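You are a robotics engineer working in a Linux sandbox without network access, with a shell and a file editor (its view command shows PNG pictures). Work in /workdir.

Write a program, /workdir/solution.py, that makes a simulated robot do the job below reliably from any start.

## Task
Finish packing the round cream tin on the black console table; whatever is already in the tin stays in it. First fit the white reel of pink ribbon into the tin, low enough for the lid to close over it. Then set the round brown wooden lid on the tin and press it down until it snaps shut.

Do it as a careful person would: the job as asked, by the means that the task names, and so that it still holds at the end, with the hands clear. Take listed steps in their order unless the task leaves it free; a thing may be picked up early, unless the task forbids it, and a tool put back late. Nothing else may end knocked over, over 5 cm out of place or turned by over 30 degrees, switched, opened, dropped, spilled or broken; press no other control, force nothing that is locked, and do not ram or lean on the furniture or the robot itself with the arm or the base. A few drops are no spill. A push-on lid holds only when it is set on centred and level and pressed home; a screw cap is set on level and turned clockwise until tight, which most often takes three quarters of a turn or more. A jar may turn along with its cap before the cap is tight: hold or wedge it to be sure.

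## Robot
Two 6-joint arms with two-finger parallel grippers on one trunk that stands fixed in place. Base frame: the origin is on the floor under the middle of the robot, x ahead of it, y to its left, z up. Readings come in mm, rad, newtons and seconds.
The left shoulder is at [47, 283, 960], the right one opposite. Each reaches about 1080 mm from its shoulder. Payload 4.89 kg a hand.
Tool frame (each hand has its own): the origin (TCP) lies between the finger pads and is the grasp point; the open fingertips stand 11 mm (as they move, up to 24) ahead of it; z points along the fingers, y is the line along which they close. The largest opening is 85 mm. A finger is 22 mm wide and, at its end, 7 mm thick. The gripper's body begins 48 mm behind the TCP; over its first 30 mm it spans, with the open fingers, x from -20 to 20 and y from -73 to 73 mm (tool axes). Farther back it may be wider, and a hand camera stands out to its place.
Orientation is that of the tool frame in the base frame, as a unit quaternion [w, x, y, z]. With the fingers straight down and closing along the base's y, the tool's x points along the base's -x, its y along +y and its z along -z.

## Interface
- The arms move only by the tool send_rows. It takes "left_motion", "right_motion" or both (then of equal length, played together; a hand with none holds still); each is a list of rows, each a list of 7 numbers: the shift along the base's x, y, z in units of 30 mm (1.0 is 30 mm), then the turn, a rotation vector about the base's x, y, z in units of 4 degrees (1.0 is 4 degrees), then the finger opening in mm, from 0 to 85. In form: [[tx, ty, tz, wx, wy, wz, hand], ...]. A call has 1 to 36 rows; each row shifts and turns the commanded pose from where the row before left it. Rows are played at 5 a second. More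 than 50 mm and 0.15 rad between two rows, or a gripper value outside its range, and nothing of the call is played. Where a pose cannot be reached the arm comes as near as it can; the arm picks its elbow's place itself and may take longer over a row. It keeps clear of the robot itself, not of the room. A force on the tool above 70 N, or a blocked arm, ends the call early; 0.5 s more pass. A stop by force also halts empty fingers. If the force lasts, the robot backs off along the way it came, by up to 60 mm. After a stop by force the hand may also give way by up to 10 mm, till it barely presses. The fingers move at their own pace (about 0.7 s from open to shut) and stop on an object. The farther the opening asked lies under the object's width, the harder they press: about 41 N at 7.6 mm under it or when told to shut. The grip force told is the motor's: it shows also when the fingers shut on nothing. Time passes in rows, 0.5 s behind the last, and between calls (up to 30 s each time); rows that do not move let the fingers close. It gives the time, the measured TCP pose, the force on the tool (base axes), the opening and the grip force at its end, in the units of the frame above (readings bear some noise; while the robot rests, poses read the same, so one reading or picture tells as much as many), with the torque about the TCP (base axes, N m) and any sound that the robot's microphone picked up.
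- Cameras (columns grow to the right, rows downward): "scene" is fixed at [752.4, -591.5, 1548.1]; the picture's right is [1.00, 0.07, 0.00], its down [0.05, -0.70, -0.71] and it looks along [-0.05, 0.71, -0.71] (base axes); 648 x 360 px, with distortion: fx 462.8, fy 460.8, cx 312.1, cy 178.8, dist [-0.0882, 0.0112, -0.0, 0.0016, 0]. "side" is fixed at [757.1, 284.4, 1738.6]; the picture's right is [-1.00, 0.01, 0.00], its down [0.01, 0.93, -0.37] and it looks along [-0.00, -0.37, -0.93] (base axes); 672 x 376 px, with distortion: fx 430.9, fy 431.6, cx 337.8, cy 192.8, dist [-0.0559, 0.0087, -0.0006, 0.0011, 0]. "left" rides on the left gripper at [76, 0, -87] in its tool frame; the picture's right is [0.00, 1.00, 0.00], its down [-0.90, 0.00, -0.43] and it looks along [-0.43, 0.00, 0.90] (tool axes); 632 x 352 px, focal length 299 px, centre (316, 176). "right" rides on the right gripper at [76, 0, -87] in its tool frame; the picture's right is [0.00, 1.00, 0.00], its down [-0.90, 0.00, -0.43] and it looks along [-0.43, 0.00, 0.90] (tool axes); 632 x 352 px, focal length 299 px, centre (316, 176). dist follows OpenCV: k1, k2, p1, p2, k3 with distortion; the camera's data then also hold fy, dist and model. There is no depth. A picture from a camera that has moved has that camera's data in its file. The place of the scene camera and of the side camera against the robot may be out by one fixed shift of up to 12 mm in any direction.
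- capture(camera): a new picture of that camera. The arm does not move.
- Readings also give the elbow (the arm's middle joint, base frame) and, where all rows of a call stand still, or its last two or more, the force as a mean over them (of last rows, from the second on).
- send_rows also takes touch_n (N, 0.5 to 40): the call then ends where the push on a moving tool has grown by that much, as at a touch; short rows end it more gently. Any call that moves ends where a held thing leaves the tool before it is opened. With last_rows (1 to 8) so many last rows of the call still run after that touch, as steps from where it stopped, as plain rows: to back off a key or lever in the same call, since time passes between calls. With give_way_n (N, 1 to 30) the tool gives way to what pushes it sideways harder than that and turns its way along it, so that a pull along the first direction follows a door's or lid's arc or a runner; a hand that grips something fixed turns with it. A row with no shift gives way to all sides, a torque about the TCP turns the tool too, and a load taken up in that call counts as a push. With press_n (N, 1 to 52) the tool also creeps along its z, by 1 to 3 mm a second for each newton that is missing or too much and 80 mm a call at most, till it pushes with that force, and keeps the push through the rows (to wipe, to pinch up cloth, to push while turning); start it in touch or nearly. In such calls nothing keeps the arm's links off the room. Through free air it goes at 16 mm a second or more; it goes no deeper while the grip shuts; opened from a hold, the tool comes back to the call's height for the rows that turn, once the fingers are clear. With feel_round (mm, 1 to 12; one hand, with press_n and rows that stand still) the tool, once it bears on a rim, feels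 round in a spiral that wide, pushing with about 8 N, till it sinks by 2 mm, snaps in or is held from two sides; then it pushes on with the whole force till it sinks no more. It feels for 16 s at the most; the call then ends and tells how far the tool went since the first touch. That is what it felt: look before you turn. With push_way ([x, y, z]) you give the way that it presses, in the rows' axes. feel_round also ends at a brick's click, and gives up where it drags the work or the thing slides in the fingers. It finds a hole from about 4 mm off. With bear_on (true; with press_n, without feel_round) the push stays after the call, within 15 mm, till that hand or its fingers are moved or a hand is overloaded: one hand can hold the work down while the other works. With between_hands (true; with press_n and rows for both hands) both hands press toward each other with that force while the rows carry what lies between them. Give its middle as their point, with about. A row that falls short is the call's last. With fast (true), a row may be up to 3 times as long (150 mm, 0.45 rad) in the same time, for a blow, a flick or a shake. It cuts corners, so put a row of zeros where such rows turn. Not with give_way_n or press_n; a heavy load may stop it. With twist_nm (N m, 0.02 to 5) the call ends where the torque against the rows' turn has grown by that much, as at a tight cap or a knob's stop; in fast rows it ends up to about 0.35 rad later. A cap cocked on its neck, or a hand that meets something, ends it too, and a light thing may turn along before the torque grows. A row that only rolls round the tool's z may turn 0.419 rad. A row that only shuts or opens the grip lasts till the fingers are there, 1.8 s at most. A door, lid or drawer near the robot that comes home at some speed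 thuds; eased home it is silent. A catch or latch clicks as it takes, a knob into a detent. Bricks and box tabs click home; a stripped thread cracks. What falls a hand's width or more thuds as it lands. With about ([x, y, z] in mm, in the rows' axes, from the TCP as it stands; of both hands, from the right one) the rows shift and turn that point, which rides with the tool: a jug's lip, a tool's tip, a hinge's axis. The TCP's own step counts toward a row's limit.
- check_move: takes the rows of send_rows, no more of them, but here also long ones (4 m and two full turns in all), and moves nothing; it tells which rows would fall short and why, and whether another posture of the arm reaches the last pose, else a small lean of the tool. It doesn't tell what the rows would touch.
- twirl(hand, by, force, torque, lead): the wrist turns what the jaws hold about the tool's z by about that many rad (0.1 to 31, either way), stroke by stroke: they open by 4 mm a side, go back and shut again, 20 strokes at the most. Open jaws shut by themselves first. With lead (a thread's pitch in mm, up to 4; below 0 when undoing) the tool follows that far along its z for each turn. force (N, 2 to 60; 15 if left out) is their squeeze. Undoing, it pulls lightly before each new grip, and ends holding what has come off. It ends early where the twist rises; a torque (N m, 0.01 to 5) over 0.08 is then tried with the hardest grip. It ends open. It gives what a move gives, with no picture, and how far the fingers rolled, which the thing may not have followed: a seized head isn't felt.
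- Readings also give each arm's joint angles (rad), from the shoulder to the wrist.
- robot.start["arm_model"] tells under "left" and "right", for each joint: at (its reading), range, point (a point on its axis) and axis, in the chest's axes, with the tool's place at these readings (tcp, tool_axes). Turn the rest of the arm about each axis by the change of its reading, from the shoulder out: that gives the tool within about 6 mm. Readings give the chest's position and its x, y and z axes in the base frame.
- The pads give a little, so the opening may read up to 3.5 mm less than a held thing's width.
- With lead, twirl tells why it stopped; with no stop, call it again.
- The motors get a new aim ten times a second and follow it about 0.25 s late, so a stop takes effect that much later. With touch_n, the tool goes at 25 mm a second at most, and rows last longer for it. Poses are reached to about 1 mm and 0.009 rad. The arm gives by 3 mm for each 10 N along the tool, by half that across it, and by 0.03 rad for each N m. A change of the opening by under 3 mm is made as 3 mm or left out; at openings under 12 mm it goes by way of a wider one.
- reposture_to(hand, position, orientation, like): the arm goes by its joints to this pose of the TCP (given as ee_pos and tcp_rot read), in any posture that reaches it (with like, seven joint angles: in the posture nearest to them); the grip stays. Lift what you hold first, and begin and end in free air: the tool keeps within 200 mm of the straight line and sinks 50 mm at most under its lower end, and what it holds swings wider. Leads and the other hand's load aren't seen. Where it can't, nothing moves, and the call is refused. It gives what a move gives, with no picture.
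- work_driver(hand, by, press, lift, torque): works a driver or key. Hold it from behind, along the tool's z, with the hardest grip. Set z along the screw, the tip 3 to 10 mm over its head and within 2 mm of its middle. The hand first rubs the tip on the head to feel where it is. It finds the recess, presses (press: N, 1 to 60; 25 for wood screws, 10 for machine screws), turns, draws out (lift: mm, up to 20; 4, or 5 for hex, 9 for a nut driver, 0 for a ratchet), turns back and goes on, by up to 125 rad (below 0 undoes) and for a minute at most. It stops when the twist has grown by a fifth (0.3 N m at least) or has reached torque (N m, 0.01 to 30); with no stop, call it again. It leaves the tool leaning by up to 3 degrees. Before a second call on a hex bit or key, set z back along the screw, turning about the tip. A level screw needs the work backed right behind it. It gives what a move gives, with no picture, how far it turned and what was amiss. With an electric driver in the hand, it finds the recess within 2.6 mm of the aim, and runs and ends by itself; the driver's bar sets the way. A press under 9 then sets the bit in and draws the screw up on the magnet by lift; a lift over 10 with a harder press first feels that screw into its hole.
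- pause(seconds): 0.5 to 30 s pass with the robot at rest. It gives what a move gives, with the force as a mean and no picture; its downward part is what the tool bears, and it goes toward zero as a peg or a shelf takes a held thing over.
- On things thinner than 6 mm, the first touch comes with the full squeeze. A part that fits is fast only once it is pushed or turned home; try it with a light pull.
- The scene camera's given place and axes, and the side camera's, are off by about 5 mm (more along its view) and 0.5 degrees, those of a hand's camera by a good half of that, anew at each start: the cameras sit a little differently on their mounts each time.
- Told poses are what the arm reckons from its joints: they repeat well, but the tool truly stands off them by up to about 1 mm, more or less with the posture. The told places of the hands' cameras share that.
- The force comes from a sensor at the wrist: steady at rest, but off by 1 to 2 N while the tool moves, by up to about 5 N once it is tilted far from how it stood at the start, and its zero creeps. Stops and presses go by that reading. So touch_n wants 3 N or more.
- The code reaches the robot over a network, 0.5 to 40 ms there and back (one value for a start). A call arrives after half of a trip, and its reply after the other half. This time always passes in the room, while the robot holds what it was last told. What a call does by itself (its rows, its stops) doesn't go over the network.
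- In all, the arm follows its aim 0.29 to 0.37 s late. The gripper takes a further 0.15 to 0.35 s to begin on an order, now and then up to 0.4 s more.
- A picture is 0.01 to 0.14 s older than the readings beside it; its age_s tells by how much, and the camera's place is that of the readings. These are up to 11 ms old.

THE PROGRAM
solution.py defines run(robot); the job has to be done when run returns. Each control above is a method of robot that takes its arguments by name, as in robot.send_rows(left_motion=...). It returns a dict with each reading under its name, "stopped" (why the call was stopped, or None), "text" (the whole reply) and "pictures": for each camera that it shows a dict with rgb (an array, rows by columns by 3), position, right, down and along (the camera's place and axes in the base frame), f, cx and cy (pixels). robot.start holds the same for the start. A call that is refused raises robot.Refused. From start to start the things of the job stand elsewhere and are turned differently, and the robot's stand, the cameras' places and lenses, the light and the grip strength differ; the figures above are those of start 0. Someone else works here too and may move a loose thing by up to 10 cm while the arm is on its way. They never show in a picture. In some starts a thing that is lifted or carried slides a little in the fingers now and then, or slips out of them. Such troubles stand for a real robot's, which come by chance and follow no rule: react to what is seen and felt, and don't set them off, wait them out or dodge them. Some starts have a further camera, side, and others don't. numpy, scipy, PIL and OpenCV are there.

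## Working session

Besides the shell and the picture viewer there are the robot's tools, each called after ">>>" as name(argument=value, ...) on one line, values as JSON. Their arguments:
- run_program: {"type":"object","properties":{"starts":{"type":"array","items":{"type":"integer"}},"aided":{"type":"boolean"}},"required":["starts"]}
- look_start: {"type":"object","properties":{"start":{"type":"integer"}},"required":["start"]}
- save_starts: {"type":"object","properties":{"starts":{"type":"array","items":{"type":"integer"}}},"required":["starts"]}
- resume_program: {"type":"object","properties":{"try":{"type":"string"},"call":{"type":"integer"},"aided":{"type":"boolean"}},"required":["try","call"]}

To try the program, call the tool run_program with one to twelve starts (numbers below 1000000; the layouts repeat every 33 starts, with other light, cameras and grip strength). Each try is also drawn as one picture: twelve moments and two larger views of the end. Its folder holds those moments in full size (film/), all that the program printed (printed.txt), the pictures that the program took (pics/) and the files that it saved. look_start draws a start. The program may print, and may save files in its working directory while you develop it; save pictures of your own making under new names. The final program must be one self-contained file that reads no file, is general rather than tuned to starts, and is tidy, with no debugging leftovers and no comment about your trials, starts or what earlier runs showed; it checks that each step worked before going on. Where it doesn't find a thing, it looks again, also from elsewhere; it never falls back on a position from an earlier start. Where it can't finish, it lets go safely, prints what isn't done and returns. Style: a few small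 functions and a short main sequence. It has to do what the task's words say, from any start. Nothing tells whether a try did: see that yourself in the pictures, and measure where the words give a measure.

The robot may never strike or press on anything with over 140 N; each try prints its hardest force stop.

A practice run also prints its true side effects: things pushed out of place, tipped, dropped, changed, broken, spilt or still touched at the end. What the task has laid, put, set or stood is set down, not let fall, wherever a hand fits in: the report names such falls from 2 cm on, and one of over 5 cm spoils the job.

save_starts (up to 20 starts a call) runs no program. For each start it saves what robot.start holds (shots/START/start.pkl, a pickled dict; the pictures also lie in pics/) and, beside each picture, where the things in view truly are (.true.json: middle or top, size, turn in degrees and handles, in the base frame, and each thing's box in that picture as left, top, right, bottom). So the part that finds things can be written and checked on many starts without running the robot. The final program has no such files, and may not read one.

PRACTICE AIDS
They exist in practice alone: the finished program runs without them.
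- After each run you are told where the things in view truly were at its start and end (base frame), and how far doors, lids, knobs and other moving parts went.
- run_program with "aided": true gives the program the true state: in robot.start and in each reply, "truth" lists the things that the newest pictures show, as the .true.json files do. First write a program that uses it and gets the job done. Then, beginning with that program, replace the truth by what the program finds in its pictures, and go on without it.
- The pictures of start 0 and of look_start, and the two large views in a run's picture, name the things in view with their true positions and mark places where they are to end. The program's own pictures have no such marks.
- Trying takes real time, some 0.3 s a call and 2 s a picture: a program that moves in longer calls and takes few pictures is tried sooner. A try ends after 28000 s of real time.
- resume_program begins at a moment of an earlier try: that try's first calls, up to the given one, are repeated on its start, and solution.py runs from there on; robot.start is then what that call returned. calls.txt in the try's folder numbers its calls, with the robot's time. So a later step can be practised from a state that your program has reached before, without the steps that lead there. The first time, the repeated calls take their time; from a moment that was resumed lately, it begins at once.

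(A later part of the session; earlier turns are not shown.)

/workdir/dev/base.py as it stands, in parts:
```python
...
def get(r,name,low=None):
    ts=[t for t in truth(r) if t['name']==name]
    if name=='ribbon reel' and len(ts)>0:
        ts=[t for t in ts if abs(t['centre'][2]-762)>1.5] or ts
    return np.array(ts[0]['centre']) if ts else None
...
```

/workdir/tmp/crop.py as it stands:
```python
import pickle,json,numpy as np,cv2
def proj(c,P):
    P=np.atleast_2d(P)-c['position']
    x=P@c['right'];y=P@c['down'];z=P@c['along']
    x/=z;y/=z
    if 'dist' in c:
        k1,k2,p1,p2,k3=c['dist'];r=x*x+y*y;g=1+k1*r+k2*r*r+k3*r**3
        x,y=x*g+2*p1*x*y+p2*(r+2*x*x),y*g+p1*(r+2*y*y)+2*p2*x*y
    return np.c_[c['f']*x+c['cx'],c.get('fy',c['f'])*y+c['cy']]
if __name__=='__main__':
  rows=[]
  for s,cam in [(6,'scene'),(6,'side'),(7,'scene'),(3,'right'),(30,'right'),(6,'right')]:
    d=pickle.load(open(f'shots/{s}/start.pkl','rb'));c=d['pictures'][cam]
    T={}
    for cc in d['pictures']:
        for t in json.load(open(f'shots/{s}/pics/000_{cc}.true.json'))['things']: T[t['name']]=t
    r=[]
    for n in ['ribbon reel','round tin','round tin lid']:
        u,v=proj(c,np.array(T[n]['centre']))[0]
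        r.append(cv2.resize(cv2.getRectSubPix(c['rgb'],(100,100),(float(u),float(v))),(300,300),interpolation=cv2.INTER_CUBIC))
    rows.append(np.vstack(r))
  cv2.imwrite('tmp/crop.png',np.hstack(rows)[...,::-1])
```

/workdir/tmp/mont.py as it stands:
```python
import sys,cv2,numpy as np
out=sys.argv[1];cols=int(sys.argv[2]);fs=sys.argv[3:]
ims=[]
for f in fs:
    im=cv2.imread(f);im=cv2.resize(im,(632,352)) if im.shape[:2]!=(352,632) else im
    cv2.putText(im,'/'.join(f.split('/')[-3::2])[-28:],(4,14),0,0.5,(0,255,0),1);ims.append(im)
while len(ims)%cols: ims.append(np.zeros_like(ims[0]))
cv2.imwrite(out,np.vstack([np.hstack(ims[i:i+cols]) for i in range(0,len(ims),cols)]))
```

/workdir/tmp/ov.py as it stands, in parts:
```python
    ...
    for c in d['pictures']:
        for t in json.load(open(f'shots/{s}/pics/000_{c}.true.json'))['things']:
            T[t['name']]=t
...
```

View /workdir/tmp/m.png

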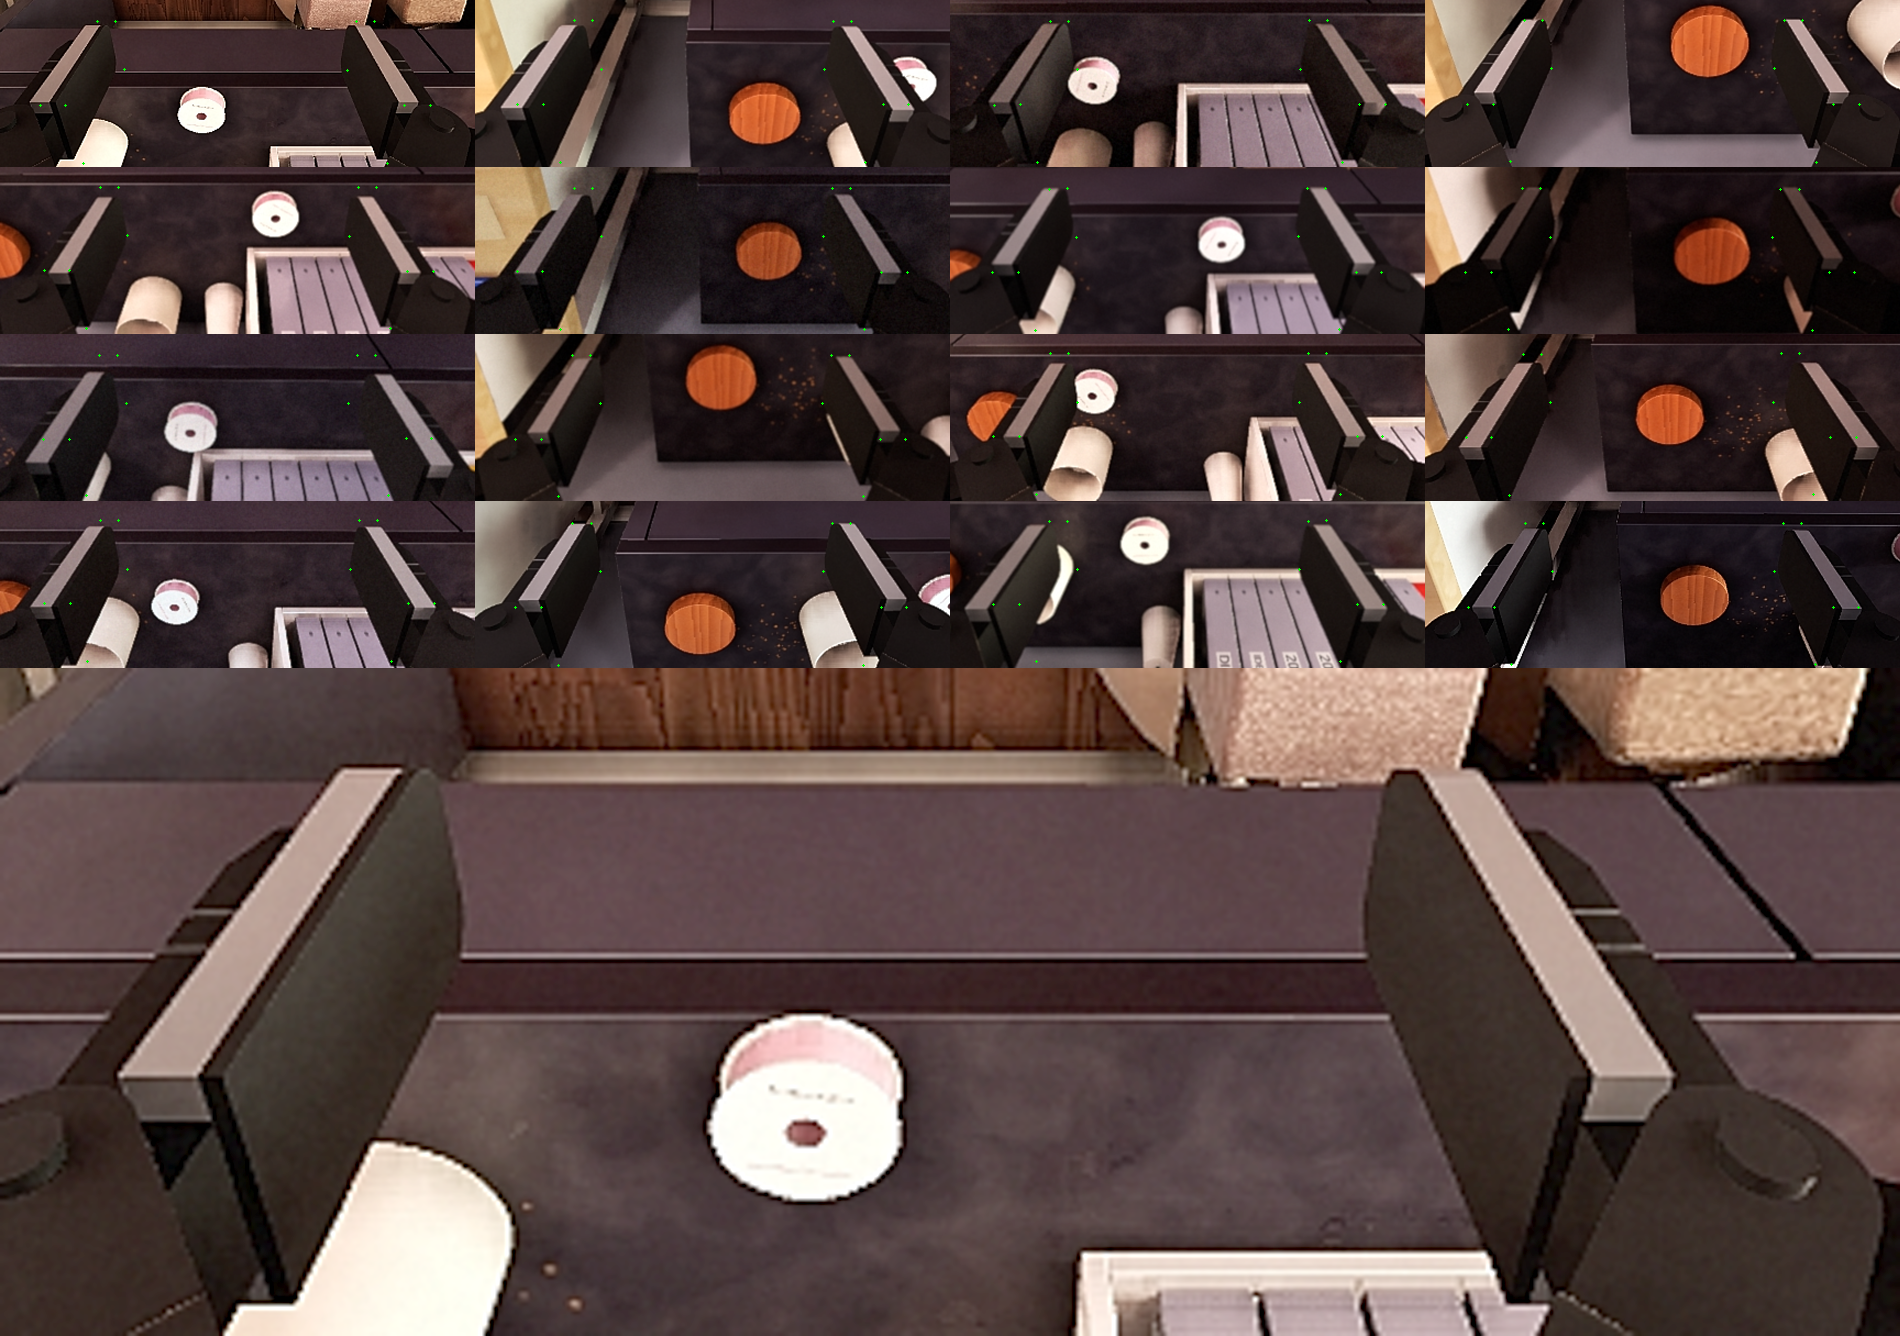

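>>> run_program(starts=[5], aided=true)

```text
start 5: the program ran to its end; ended at 49 s after 39 calls; force stops 0; side effects: round tin was pushed out of place; picture: runs/008_start5/film.png
truly, at the start (base frame, mm): ribbon reel middle [932.0, 277.0, 758.0], turned 10.0 degrees; round tin middle [1064.0, 126.0, 790.0], turned 125.0 degrees; card blank middle [655.0, -560.0, 880.0], turned -93.0 degrees
truly, at the end (base frame, mm): ribbon reel middle [932.0, 277.0, 758.0], turned 10.0 degrees; round tin middle [870.0, 100.0, 790.0], turned 135.0 degrees; ribbon reel middle [870.0, 100.0, 762.0], turned 136.0 degrees; round tin lid middle [980.0, -120.0, 757.0], turned 0.0 degrees; card blank middle [655.0, -560.0, 880.0], turned -93.0 degrees; near console drawer middle [955.0, 235.0, 625.0], slid to 0.0 (shut 0.0, open 240.0); paper flower vase middle [1120.0, 310.0, 996.0], turned 0.0 degrees; embossing folder middle [468.0, -615.0, 940.0], turned to -0.0 degrees (shut 0.0, open 105.0); kraft gift tag middle [805.0, -560.0, 881.0], turned -86.0 degrees; embosser bed middle [470.0, -620.0, 930.0], slid to -1.0 (shut -1.0, open 237.0); ring binder middle [1090.0, 415.0, 887.0], turned -90.0 degrees; ring binder middle [1090.0, 462.0, 887.0], turned -90.0 degrees; card blank middle [655.0, -715.0, 880.0], turned -90.0 degrees
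truly, parts that move: near console drawer slides from 0 (shut) to 240 (open) mm: 0 at the start, 0 to 0 on the way, 0 at the end; embossing folder turns from 0 (shut) to 105 (open) degrees: -0 at the start, -0 to -0 on the way, -0 at the end; embosser bed slides from -1 (shut) to 237 (open) mm: -1 at the start, -1 to -1 on the way, -1 at the end
02, 0.0] w 60.8 0.1
        T: [('reel', [932.0, 277.0, 758.0], 0, 10.0), (' tin', [871.0, 100.0, 790.0], 0, 135.0), ('reel', [871.0, 99.0, 762.0], 0, 136.0), (' lid', [980.0, -120.0, 757.0], 0, 0.0)]
[at830] t=39.4
     left [869.9, 101.9, 830.6] [ 0.002  0.    -1.   ] F [-0.1, 0.0, 0.1] T [0.0, 0.0, 0.01] w 60.8 0.0
        T: [('reel', [932.0, 277.0, 758.0], 0, 10.0), (' tin', [871.0, 100.0, 790.0], 0, 135.0), ('reel', [871.0, 99.0, 762.0], 0, 136.0), (' lid', [980.0, -120.0, 757.0], 0, 0.0)]
[open] t=40.8
     left [870.0, 101.9, 830.2] [ 0.002  0.    -1.   ] F [-0.3, -0.1, -0.8] T [0.01, -0.03, 0.02] w 86.0 0.0
        T: [('reel', [932.0, 277.0, 758.0], 0, 10.0), (' tin', [871.0, 102.0, 794.0], 0, 135.0), ('reel', [871.0, 101.0, 766.0], 0, 136.0), (' lid', [980.0, -120.0, 757.0], 0, 0.0)]
[shut] t=42.3
     left [870.1, 101.9, 830.2] [ 0.002 -0.002 -1.   ] F [-0.2, -0.3, 0.4] T [0.04, -0.03, 0.01] w 59.6 0.1
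        T: [('reel', [932.0, 277.0, 758.0], 0, 10.0), (' tin', [870.0, 102.0, 790.0], 0, 136.0), ('reel', [870.0, 102.0, 762.0], 0, 137.0), (' lid', [980.0, -120.0, 757.0], 0, 0.0)]
[at822] t=43.1
     left [869.4, 100.5, 821.7] [ 0.002 -0.002 -1.   ] F [0.0, -0.4, 0.5] T [0.04, 0.01, 0.01] w 59.6 0.0
        T: [('reel', [932.0, 277.0, 758.0], 0, 10.0), (' tin', [870.0, 102.0, 790.0], 0, 136.0), ('reel', [870.0, 102.0, 762.0], 0, 137.0), (' lid', [980.0, -120.0, 757.0], 0, 0.0)]
[open] t=45.4
     left [869.5, 100.5, 821.6] [-0.004 -0.002 -1.   ] F [0.2, -0.2, -0.8] T [0.03, 0.02, 0.02] w 82.9 0.0
        T: [('reel', [932.0, 277.0, 758.0], 0, 10.0), (' tin', [870.0, 100.0, 793.0], 0, 136.0), ('reel', [870.0, 99.0, 765.0], 0, 137.0), (' lid', [980.0, -120.0, 757.0], 0, 0.0)]
[shut] t=47.3
     left [869.6, 100.4, 822.0] [-0.004 -0.002 -1.   ] F [0.1, 0.0, 0.8] T [-0.01, 0.0, 0.0] w 60.5 0.1
        T: [('reel', [932.0, 277.0, 758.0], 0, 10.0), (' tin', [870.0, 100.0, 790.0], 0, 135.0), ('reel', [870.0, 100.0, 762.0], 0, 136.0), (' lid', [980.0, -120.0, 757.0], 0, 0.0)]
[over] t=48.5
     left [870.1, 101.0, 899.8] [-0.     0.004 -1.   ] F [0.0, 0.0, -0.1] T [0.0, -0.01, -0.01] w 60.5 0.2
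        T: [('reel', [932.0, 277.0, 758.0], 0, 10.0), (' tin', [870.0, 100.0, 790.0], 0, 135.0), ('reel', [870.0, 100.0, 762.0], 0, 136.0), (' lid', [980.0, -120.0, 757.0], 0, 0.0)]
        T: [('reel', [932.0, 277.0, 758.0], 0, 10.0), (' tin', [870.0, 100.0, 790.0], 0, 135.0), ('reel', [870.0, 100.0, 762.0], 0, 136.0), (' lid', [980.0, -120.0, 757.0], 0, 0.0)]
```

```bash
cd /workdir; R=$(ls -d runs/* | tail -1); cut -c1-260 $R/printed.txt | sed "s/('reel', [^)]*),\?//g;s/(' lid', [^)]*),\?//g" | paste -sd' ' | sed 's/ \[\([a-z]\)/\n[\1/g' | tr -s ' '; python3 tmp/mont.py tmp/m.png 3 $(ls $R/pics/*.png | tail -9)
```

```text
[survey] t=1.5 left [640.0, 220.7, 1080.0] [ 0.254 0. -0.967] F [0.0, 0.9, 1.4] T [-0.12, 0.03, -0.04] w 85.1 0.1 right [639.7, -160.2, 1080.5] [ 0.258 -0. -0.966] F [0.2, 0.2, 1.2] T [-0.03, 0.04, -0.02] w 85.1 0.1 T: [ (' tin', [1064.0, 126.0, 790.0], 0, 125.0)] T: [ (' tin', [1064.0, 126.0, 790.0], 0, 125.0)] T: [ (' tin', [1064.0, 126.0, 790.0], 0, 125.0)]
[pre] t=4.6 left [982.8, 105.9, 890.1] [ 0.675 -0.31 -0.67 ] F [1.3, 0.1, 4.0] T [0.19, 0.44, -0.06] w 36.1 0.0 right [600.4, -300.6, 999.4] [ 0.004 -0.002 -1. ] F [-0.7, 0.1, 1.3] T [-0.03, -0.08, 0.01] w 85.1 0.0 T: [ (' tin', [1064.0, 126.0, 790.0], 0, 125.0), ] T: [ (' tin', [1064.0, 126.0, 790.0], 0, 125.0), ]
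[pre2] t=6.1 left [1029.9, 85.3, 868.5] [ 0.677 -0.321 -0.662] F [1.6, 0.5, 4.0] T [0.15, 0.47, -0.11] w 36.1 0.0 T: [ (' tin', [1064.0, 126.0, 790.0], 0, 125.0), ] T: [ (' tin', [1064.0, 126.0, 790.0], 0, 125.0), ] T: [ (' tin', [1064.0, 126.0, 790.0], 0, 125.0), ]
[down] t=8.4 left [1030.4, 84.4, 832.7] [ 0.672 -0.312 -0.672] F [1.5, 0.5, 4.4] T [0.19, 0.51, -0.07] w 36.1 0.0 T: [ (' tin', [1064.0, 126.0, 790.0], 0, 125.0), ]
[grip] t=9.9 left [1030.3, 84.4, 832.9] [ 0.672 -0.313 -0.671] F [0.9, 0.0, 5.1] T [0.14, 0.51, -0.05] w 7.6 20.9 T: [ (' tin', [1054.0, 127.0, 791.0], 1, 135.0), ] T: [ (' tin', [1054.0, 127.0, 791.0], 1, 135.0), ]
[lift] t=11.5 left [1030.4, 84.7, 848.1] [ 0.673 -0.311 -0.671] F [1.3, 0.4, 2.4] T [0.11, 0.44, -0.07] w 7.6 20.6 T: [ (' tin', [1055.0, 127.0, 806.0], 1, 135.0), ]
[carry] t=15.6 left [846.0, 58.8, 847.7] [ 0.673 -0.311 -0.671] F [1.4, 0.9, 2.7] T [0.08, 0.47, -0.12] w 7.6 20.7 T: [ (' tin', [870.0, 102.0, 805.0], 1, 135.0), ]
[down] t=17.7 left [846.6, 58.6, 832.9] [ 0.673 -0.311 -0.671] F [1.9, 0.5, 4.7] T [0.12, 0.5, -0.09] w 7.6 20.9 | stopped in row 6 (left hand): the force on the tool changed by as much as was asked; the commanded pose now lies on the row's line, as far along as the tool got T: [ (' tin', [870.0, 102.0, 791.0], 1, 135.0), ]
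[open] t=19.2 left [846.6, 58.6, 832.9] [ 0.673 -0.312 -0.671] F [1.6, 0.4, 4.6] T [0.22, 0.54, -0.08] w 36.1 0.1 T: [ (' tin', [870.0, 101.0, 790.0], 0, 135.0), ]
[up] t=20.8 left [846.5, 58.8, 882.8] [ 0.673 -0.311 -0.671] F [1.1, 0.5, 3.2] T [0.12, 0.34, -0.08] w 36.1 0.0 T: [ (' tin', [870.0, 101.0, 790.0], 0, 135.0), ] T: [ (' tin', [870.0, 101.0, 790.0], 0, 135.0), ] T: [ (' tin', [870.0, 101.0, 790.0], 0, 135.0), ]
[over] t=23.1 left [869.2, 100.7, 880.6] [ 0.002 0. -1. ] F [-0.1, -0.2, 0.3] T [0.01, -0.01, -0.02] w 59.9 0.0 T: [ (' tin', [870.0, 101.0, 790.0], 0, 135.0), ]
[at846] t=24.6 left [869.9, 101.2, 845.4] [ 0.002 0. -1. ] F [0.0, 0.1, 0.5] T [-0.01, 0.0, 0.0] w 59.9 0.2 T: [ (' tin', [870.0, 101.0, 790.0], 0, 135.0), ]
[open] t=26.1 left [869.9, 101.2, 845.3] [ 0.002 0. -1. ] F [-0.2, 0.0, 0.7] T [0.01, -0.03, 0.0] w 85.1 0.1 T: [ (' tin', [870.0, 101.0, 790.0], 0, 135.0), ]
[shut] t=27.3 left [869.9, 101.2, 845.3] [ 0.002 0. -1. ] F [-0.2, -0.1, 0.5] T [0.01, -0.03, 0.0] w 59.9 0.0 T: [ (' tin', [870.0, 102.0, 790.0], 0, 135.0), ]
[at843] t=28.2 left [870.1, 101.2, 843.9] [-0.006 -0.002 -1. ] F [0.2, 0.2, 0.3] T [-0.04, 0.03, 0.02] w 59.9 0.0 T: [ (' tin', [870.0, 102.0, 790.0], 0, 135.0), ]
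[open] t=29.4 left [870.2, 101.3, 843.0] [-0.006 -0.002 -1. ] F [0.3, -0.1, 0.3] T [-0.01, 0.03, 0.02] w 84.8 0.1 T: [ (' tin', [870.0, 101.0, 790.0], 0, 135.0), ]
[shut] t=30.9 left [870.9, 102.5, 847.2] [ 0. 0.008 -1. ] F [-0.3, 2.2, 6.6] T [0.3, -0.08, 0.01] w 61.6 2.8 T: [ (' tin', [871.0, 95.0, 790.0], 0, 135.0), ]
[at840] t=31.8 left [869.5, 100.0, 836.6] [-0.004 -0.008 -1. ] F [-0.1, -0.1, 0.2] T [0.02, -0.01, 0.0] w 59.9 0.0 T: [ (' tin', [871.0, 95.0, 790.0], 0, 135.0), ]
[open] t=33.2 left [869.4, 99.9, 835.9] [-0.004 -0.008 -1. ] F [-0.1, 0.1, -1.5] T [-0.01, 0.0, -0.01] w 86.0 0.0 T: [ (' tin', [871.0, 100.0, 795.0], 0, 135.0), ]
[shut] t=34.7 left [869.5, 99.8, 835.9] [-0.004 -0.008 -1. ] F [-0.1, 0.1, -0.1] T [-0.03, -0.02, 0.0] w 60.5 0.1 T: [ (' tin', [871.0, 100.0, 790.0], 0, 135.0), ]
[at836] t=35.6 left [870.0, 100.9, 836.0] [ 0.002 -0. -1. ] F [-0.4, 0.1, -0.2] T [-0.04, -0.04, 0.0] w 60.5 0.0 T: [ (' tin', [871.0, 100.0, 790.0], 0, 135.0), ]
[open] t=36.8 left [870.0, 100.9, 835.5] [ 0.002 -0. -1. ] F [-0.1, -0.1, -1.2] T [0.02, -0.01, 0.0] w 86.0 0.0 T: [ (' tin', [871.0, 100.0, 794.0], 0, 135.0), ]
[shut] t=38.5 left [870.1, 100.8, 835.9] [ 0.002 -0. -1. ] F [0.1, 0.0, 0.5] T [0.0, 0.02, 0.0] w 60.8 0.1 T: [ (' tin', [871.0, 100.0, 790.0], 0, 135.0), ]
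[at830] t=39.4 left [869.9, 101.9, 830.6] [ 0.002 0. -1. ] F [-0.1, 0.0, 0.1] T [0.0, 0.0, 0.01] w 60.8 0.0 T: [ (' tin', [871.0, 100.0, 790.0], 0, 135.0), ]
[open] t=40.8 left [870.0, 101.9, 830.2] [ 0.002 0. -1. ] F [-0.3, -0.1, -0.8] T [0.01, -0.03, 0.02] w 86.0 0.0 T: [ (' tin', [871.0, 102.0, 794.0], 0, 135.0), ]
[shut] t=42.3 left [870.1, 101.9, 830.2] [ 0.002 -0.002 -1. ] F [-0.2, -0.3, 0.4] T [0.04, -0.03, 0.01] w 59.6 0.1 T: [ (' tin', [870.0, 102.0, 790.0], 0, 136.0), ]
[at822] t=43.1 left [869.4, 100.5, 821.7] [ 0.002 -0.002 -1. ] F [0.0, -0.4, 0.5] T [0.04, 0.01, 0.01] w 59.6 0.0 T: [ (' tin', [870.0, 102.0, 790.0], 0, 136.0), ]
[open] t=45.4 left [869.5, 100.5, 821.6] [-0.004 -0.002 -1. ] F [0.2, -0.2, -0.8] T [0.03, 0.02, 0.02] w 82.9 0.0 T: [ (' tin', [870.0, 100.0, 793.0], 0, 136.0), ]
[shut] t=47.3 left [869.6, 100.4, 822.0] [-0.004 -0.002 -1. ] F [0.1, 0.0, 0.8] T [-0.01, 0.0, 0.0] w 60.5 0.1 T: [ (' tin', [870.0, 100.0, 790.0], 0, 135.0), ]
[over] t=48.5 left [870.1, 101.0, 899.8] [-0. 0.004 -1. ] F [0.0, 0.0, -0.1] T [0.0, -0.01, -0.01] w 60.5 0.2 T: [ (' tin', [870.0, 100.0, 790.0], 0, 135.0), ] T: [ (' tin', [870.0, 100.0, 790.0], 0, 135.0), ]
```

View /workdir/tmp/m.png

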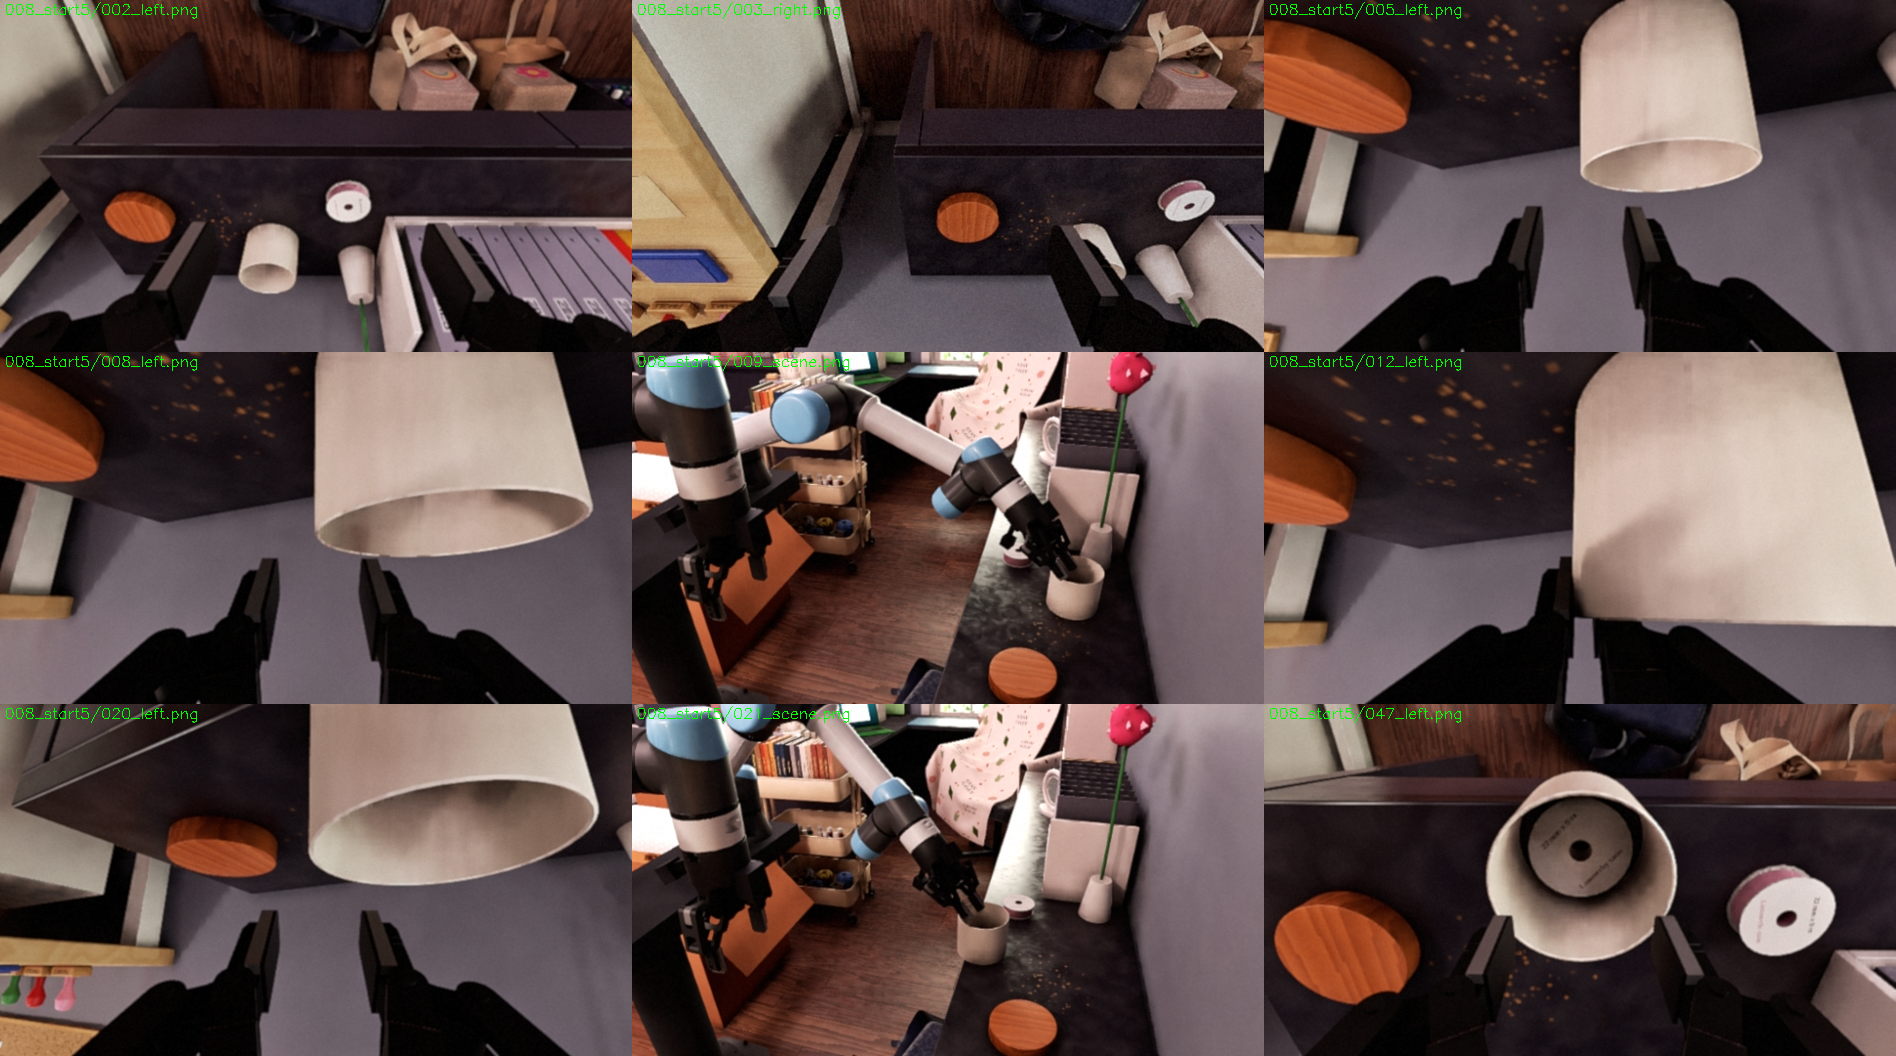

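```bash
cd /workdir; cat > tmp/lay.py <<'E'
import pickle,json,numpy as np,cv2,sys
sys.path.insert(0,'tmp')
from crop import proj
L={}
for s in range(40):
    d=pickle.load(open(f'shots/{s}/start.pkl','rb'))
    T={}
    for c in d['pictures']:
        for t in json.load(open(f'shots/{s}/pics/000_{c}.true.json'))['things']:
            if t['name']=='ribbon reel' and t['centre'][2]!=758: continue
            if t['name']=='card blank' and t['yaw']!=-93: continue
            T[t['name']]=t['centre']
    best=None
    for dx in (-50,0,50,100,150):
        for dy in (-50,0,50,100,150):
            v=0
            for c in d['pictures'].values():
                a=np.linspace(0,6.28,24);P=np.c_[880+dx+42*np.cos(a),-220+dy+42*np.sin(a),770+0*a]
                u=proj(c,P).round().astype(int);h,w=c['rgb'].shape[:2]
                ok=(u[:,0]>=0)&(u[:,0]<w)&(u[:,1]>=0)&(u[:,1]<h)
                px=c['rgb'][u[ok,1],u[ok,0]].astype(float)
                v+=((px[:,0]>1.6*px[:,1])&(px[:,0]>2.5*px[:,2])&(px[:,0]>100)).sum()
            if best is None or v>best[0]: best=(v,dx,dy)
    L[s]=dict(reel=T['ribbon reel'][:2],tin=T['round tin'][:2],lid=[880+best[1],-220+best[2]],d=best[1:])
    print(s,L[s],T.get('card blank'),d['left_tcp_rot'],d['right_tcp_rot'],d['left_grip_width'])
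json.dump(L,open('tmp/layouts.json','w'))
# ortho of table, start 3
d=pickle.load(open('shots/3/start.pkl','rb'))
X,Y=np.meshgrid(np.arange(600,1200),np.arange(-800,600))
o=[]
for cam,z in(('side',745),('side',880),('scene',745)):
    c=d['pictures'][cam]
    u=proj(c,np.c_[X.ravel(),Y.ravel(),z+0*X.ravel()].astype(float)).astype(np.float32).reshape(*X.shape,2)
    im=cv2.remap(c['rgb'],u[...,0],u[...,1],cv2.INTER_LINEAR);im=(255*(im/255.)**.7).astype(np.uint8)
    for x in range(600,1200,100):
        cv2.line(im,(x-600,0),(x-600,1400),(0,120,0));cv2.putText(im,str(x),(x-600,12),0,.5,(0,255,0))
    for y in range(-800,600,100):
        cv2.line(im,(0,y+800),(600,y+800),(0,120,0));cv2.putText(im,str(y),(0,y+800),0,.5,(0,255,0))
    o.append(im)
cv2.imwrite('tmp/m.png',np.hstack(o)[...,::-1])
E
python3 tmp/lay.py
```

```text
0 {'reel': [879.0, 186.0], 'tin': [969.0, -11.0], 'lid': [980, -170], 'd': (100, 50)} [655.0, -610.0, 880.0] [0.0, 0.0, 1.0, 0.0] [0.0, 0.0, 1.0, 0.0] 85.2
1 {'reel': [806.0, 51.0], 'tin': [961.0, 9.0], 'lid': [880, -170], 'd': (0, 50)} [555.0, -610.0, 880.0] [0.001, 0.001, 1.0, -0.001] [0.0, 0.001, 1.0, 0.0] 85.3
2 {'reel': [866.0, 115.0], 'tin': [1054.0, 69.0], 'lid': [880, -220], 'd': (0, 0)} None [0.0, 0.0, 1.0, 0.0] [0.0, 0.001, 1.0, 0.0] 85.1
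3 {'reel': [811.0, 231.0], 'tin': [847.0, 47.0], 'lid': [880, -220], 'd': (0, 0)} [555.0, -660.0, 880.0] [0.0, 0.001, 1.0, 0.0] [0.0, 0.0, 1.0, 0.0] 85.0
4 {'reel': [795.0, 405.0], 'tin': [1018.0, 166.0], 'lid': [880, -120], 'd': (0, 100)} None [-0.001, 0.0, 1.0, 0.0] [0.0, 0.0, 1.0, 0.0] 85.2
5 {'reel': [932.0, 277.0], 'tin': [1064.0, 126.0], 'lid': [980, -120], 'd': (100, 100)} [655.0, -560.0, 880.0] [0.0, 0.0, 1.0, 0.0] [0.0, 0.0, 1.0, 0.0] 85.1
6 {'reel': [835.0, 328.0], 'tin': [956.0, -13.0], 'lid': [930, -170], 'd': (50, 50)} [605.0, -610.0, 880.0] [0.0, -0.001, 1.0, 0.0] [0.0, 0.0, 1.0, 0.0] 85.3
7 {'reel': [833.0, 88.0], 'tin': [1015.0, -30.0], 'lid': [930, -220], 'd': (50, 0)} [605.0, -660.0, 880.0] [0.0, 0.0, 1.0, 0.0] [-0.001, 0.001, 1.0, 0.0] 85.2
8 {'reel': [873.0, 257.0], 'tin': [970.0, 53.0], 'lid': [930, -220], 'd': (50, 0)} None [0.0, 0.0, 1.0, 0.0] [0.0, 0.0, 1.0, 0.0] 85.1
9 {'reel': [802.0, 345.0], 'tin': [965.0, 85.0], 'lid': [880, -170], 'd': (0, 50)} None [0.0, 0.002, 1.0, 0.001] [0.0, -0.001, 1.0, 0.0] 85.3
10 {'reel': [860.0, -37.0], 'tin': [1013.0, -75.0], 'lid': [930, -220], 'd': (50, 0)} None [0.001, 0.0, 1.0, -0.001] [0.0, 0.0, 1.0, 0.0] 85.1
11 {'reel': [782.0, 359.0], 'tin': [978.0, 71.0], 'lid': [880, -170], 'd': (0, 50)} None [0.0, 0.001, 1.0, 0.0] [0.0, 0.0, 1.0, 0.001] 85.2
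12 {'reel': [908.0, 180.0], 'tin': [965.0, 50.0], 'lid': [930, -120], 'd': (50, 100)} None [0.001, 0.0, 1.0, 0.0] [-0.001, 0.0, 1.0, 0.0] 85.1
13 {'reel': [874.0, 230.0], 'tin': [923.0, 53.0], 'lid': [930, -170], 'd': (50, 50)} None [0.0, 0.0, 1.0, 0.0] [0.0, 0.0, 1.0, 0.0] 85.2
14 {'reel': [910.0, 290.0], 'tin': [971.0, 95.0], 'lid': [980, -120], 'd': (100, 100)} [655.0, -560.0, 880.0] [0.0, 0.0, 1.0, 0.0] [0.0, 0.0, 1.0, 0.0] 85.3
15 {'reel': [825.0, 140.0], 'tin': [1013.0, 38.0], 'lid': [930, -220], 'd': (50, 0)} [605.0, -660.0, 880.0] [0.0, 0.0, 1.0, 0.0] [0.0, 0.0, 1.0, 0.0] 85.2
16 {'reel': [832.0, 12.0], 'tin': [1070.0, -113.0], 'lid': [930, -170], 'd': (50, 50)} [605.0, -610.0, 880.0] [0.0, 0.0, 1.0, 0.0] [0.0, 0.0, 1.0, 0.0] 85.2
17 {'reel': [827.0, 384.0], 'tin': [856.0, 68.0], 'lid': [880, -120], 'd': (0, 100)} None [0.0, 0.0, 1.0, 0.0] [0.0, -0.003, 1.0, -0.001] 85.1
18 {'reel': [788.0, 312.0], 'tin': [860.0, 65.0], 'lid': [880, -170], 'd': (0, 50)} None [0.0, 0.0, 1.0, 0.0] [0.0, 0.0, 1.0, 0.0] 85.3
19 {'reel': [859.0, 139.0], 'tin': [1007.0, 30.0], 'lid': [930, -220], 'd': (50, 0)} None [0.003, 0.003, 1.0, 0.001] [0.001, 0.0, 1.0, 0.001] 85.3
20 {'reel': [873.0, 367.0], 'tin': [951.0, 109.0], 'lid': [930, -170], 'd': (50, 50)} None [0.0, 0.0, 1.0, 0.0] [0.0, 0.0, 1.0, -0.001] 85.1
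21 {'reel': [838.0, 242.0], 'tin': [1014.0, -2.0], 'lid': [930, -170], 'd': (50, 50)} [605.0, -610.0, 880.0] [0.001, 0.0, 1.0, 0.0] [-0.001, 0.001, 1.0, 0.0] 85.1
22 {'reel': [875.0, 266.0], 'tin': [948.0, 50.0], 'lid': [930, -170], 'd': (50, 50)} [605.0, -610.0, 880.0] [0.0, -0.002, 1.0, -0.001] [0.001, 0.0, 1.0, -0.001] 85.2
23 {'reel': [841.0, 333.0], 'tin': [982.0, 79.0], 'lid': [930, -120], 'd': (50, 100)} [605.0, -560.0, 880.0] [0.0, 0.0, 1.0, 0.0] [0.0, 0.0, 1.0, 0.0] 85.2
24 {'reel': [858.0, 103.0], 'tin': [991.0, -64.0], 'lid': [930, -220], 'd': (50, 0)} None [0.0, 0.0, 1.0, 0.0] [0.0, 0.0, 1.0, 0.0] 85.1
25 {'reel': [806.0, 220.0], 'tin': [1020.0, -76.0], 'lid': [880, -220], 'd': (0, 0)} [555.0, -660.0, 880.0] [0.0, 0.001, 1.0, 0.0] [0.0, 0.0, 1.0, -0.001] 85.3
26 {'reel': [856.0, 232.0], 'tin': [880.0, -17.0], 'lid': [930, -170], 'd': (50, 50)} None [-0.001, -0.001, 1.0, 0.0] [0.001, 0.001, 1.0, 0.001] 85.2
27 {'reel': [839.0, 208.0], 'tin': [936.0, 40.0], 'lid': [930, -220], 'd': (50, 0)} None [0.0, 0.0, 1.0, 0.0] [0.0, 0.0, 1.0, 0.0] 85.2
28 {'reel': [827.0, 240.0], 'tin': [1079.0, 177.0], 'lid': [930, -120], 'd': (50, 100)} [605.0, -560.0, 880.0] [0.0, 0.0, 1.0, 0.0] [0.0, 0.0, 1.0, 0.0] 85.0
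29 {'reel': [808.0, 263.0], 'tin': [960.0, 104.0], 'lid': [880, -120], 'd': (0, 100)} None [0.0, 0.0, 1.0, 0.0] [0.0, 0.0, 1.0, 0.0] 85.3
30 {'reel': [809.0, 165.0], 'tin': [977.0, -57.0], 'lid': [880, -220], 'd': (0, 0)} None [0.0, 0.0, 1.0, 0.0] [0.0, 0.0, 1.0, 0.0] 85.1
31 {'reel': [790.0, 68.0], 'tin': [928.0, -83.0], 'lid': [880, -220], 'd': (0, 0)} None [0.0, 0.0, 1.0, 0.0] [0.0, 0.001, 1.0, 0.0] 85.1
32 {'reel': [814.0, 188.0], 'tin': [1020.0, 73.0], 'lid': [880, -120], 'd': (0, 100)} None [0.0, 0.0, 1.0, 0.0] [-0.001, 0.001, 1.0, 0.0] 85.3
33 {'reel': [879.0, 186.0], 'tin': [969.0, -11.0], 'lid': [980, -170], 'd': (100, 50)} [655.0, -610.0, 880.0] [0.0, 0.0, 1.0, 0.0] [0.0, 0.0, 1.0, 0.0] 85.3
34 {'reel': [806.0, 51.0], 'tin': [961.0, 9.0], 'lid': [880, -170], 'd': (0, 50)} None [0.0, -0.001, 1.0, 0.0] [0.0, 0.0, 1.0, 0.001] 85.2
35 {'reel': [866.0, 115.0], 'tin': [1054.0, 69.0], 'lid': [880, -220], 'd': (0, 0)} None [-0.001, 0.0, 1.0, 0.0] [0.001, 0.0, 1.0, 0.001] 85.1
36 {'reel': [811.0, 231.0], 'tin': [847.0, 47.0], 'lid': [880, -220], 'd': (0, 0)} [555.0, -660.0, 880.0] [0.0, 0.0, 1.0, 0.0] [0.0, 0.0, 1.0, 0.0] 85.3
37 {'reel': [795.0, 405.0], 'tin': [1018.0, 166.0], 'lid': [880, -120], 'd': (0, 100)} [555.0, -560.0, 880.0] [0.001, 0.0, 1.0, -0.001] [0.0, 0.0, 1.0, 0.0] 85.3
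38 {'reel': [932.0, 277.0], 'tin': [1064.0, 126.0], 'lid': [980, -120], 'd': (100, 100)} None [0.0, 0.0, 1.0, 0.0] [0.001, 0.0, 1.0, 0.001] 85.1
39 {'reel': [835.0, 328.0], 'tin': [956.0, -13.0], 'lid': [930, -170], 'd': (50, 50)} None [0.0, 0.0, 1.0, 0.0] [-0.001, 0.0, 1.0, 0.0] 85.3
```

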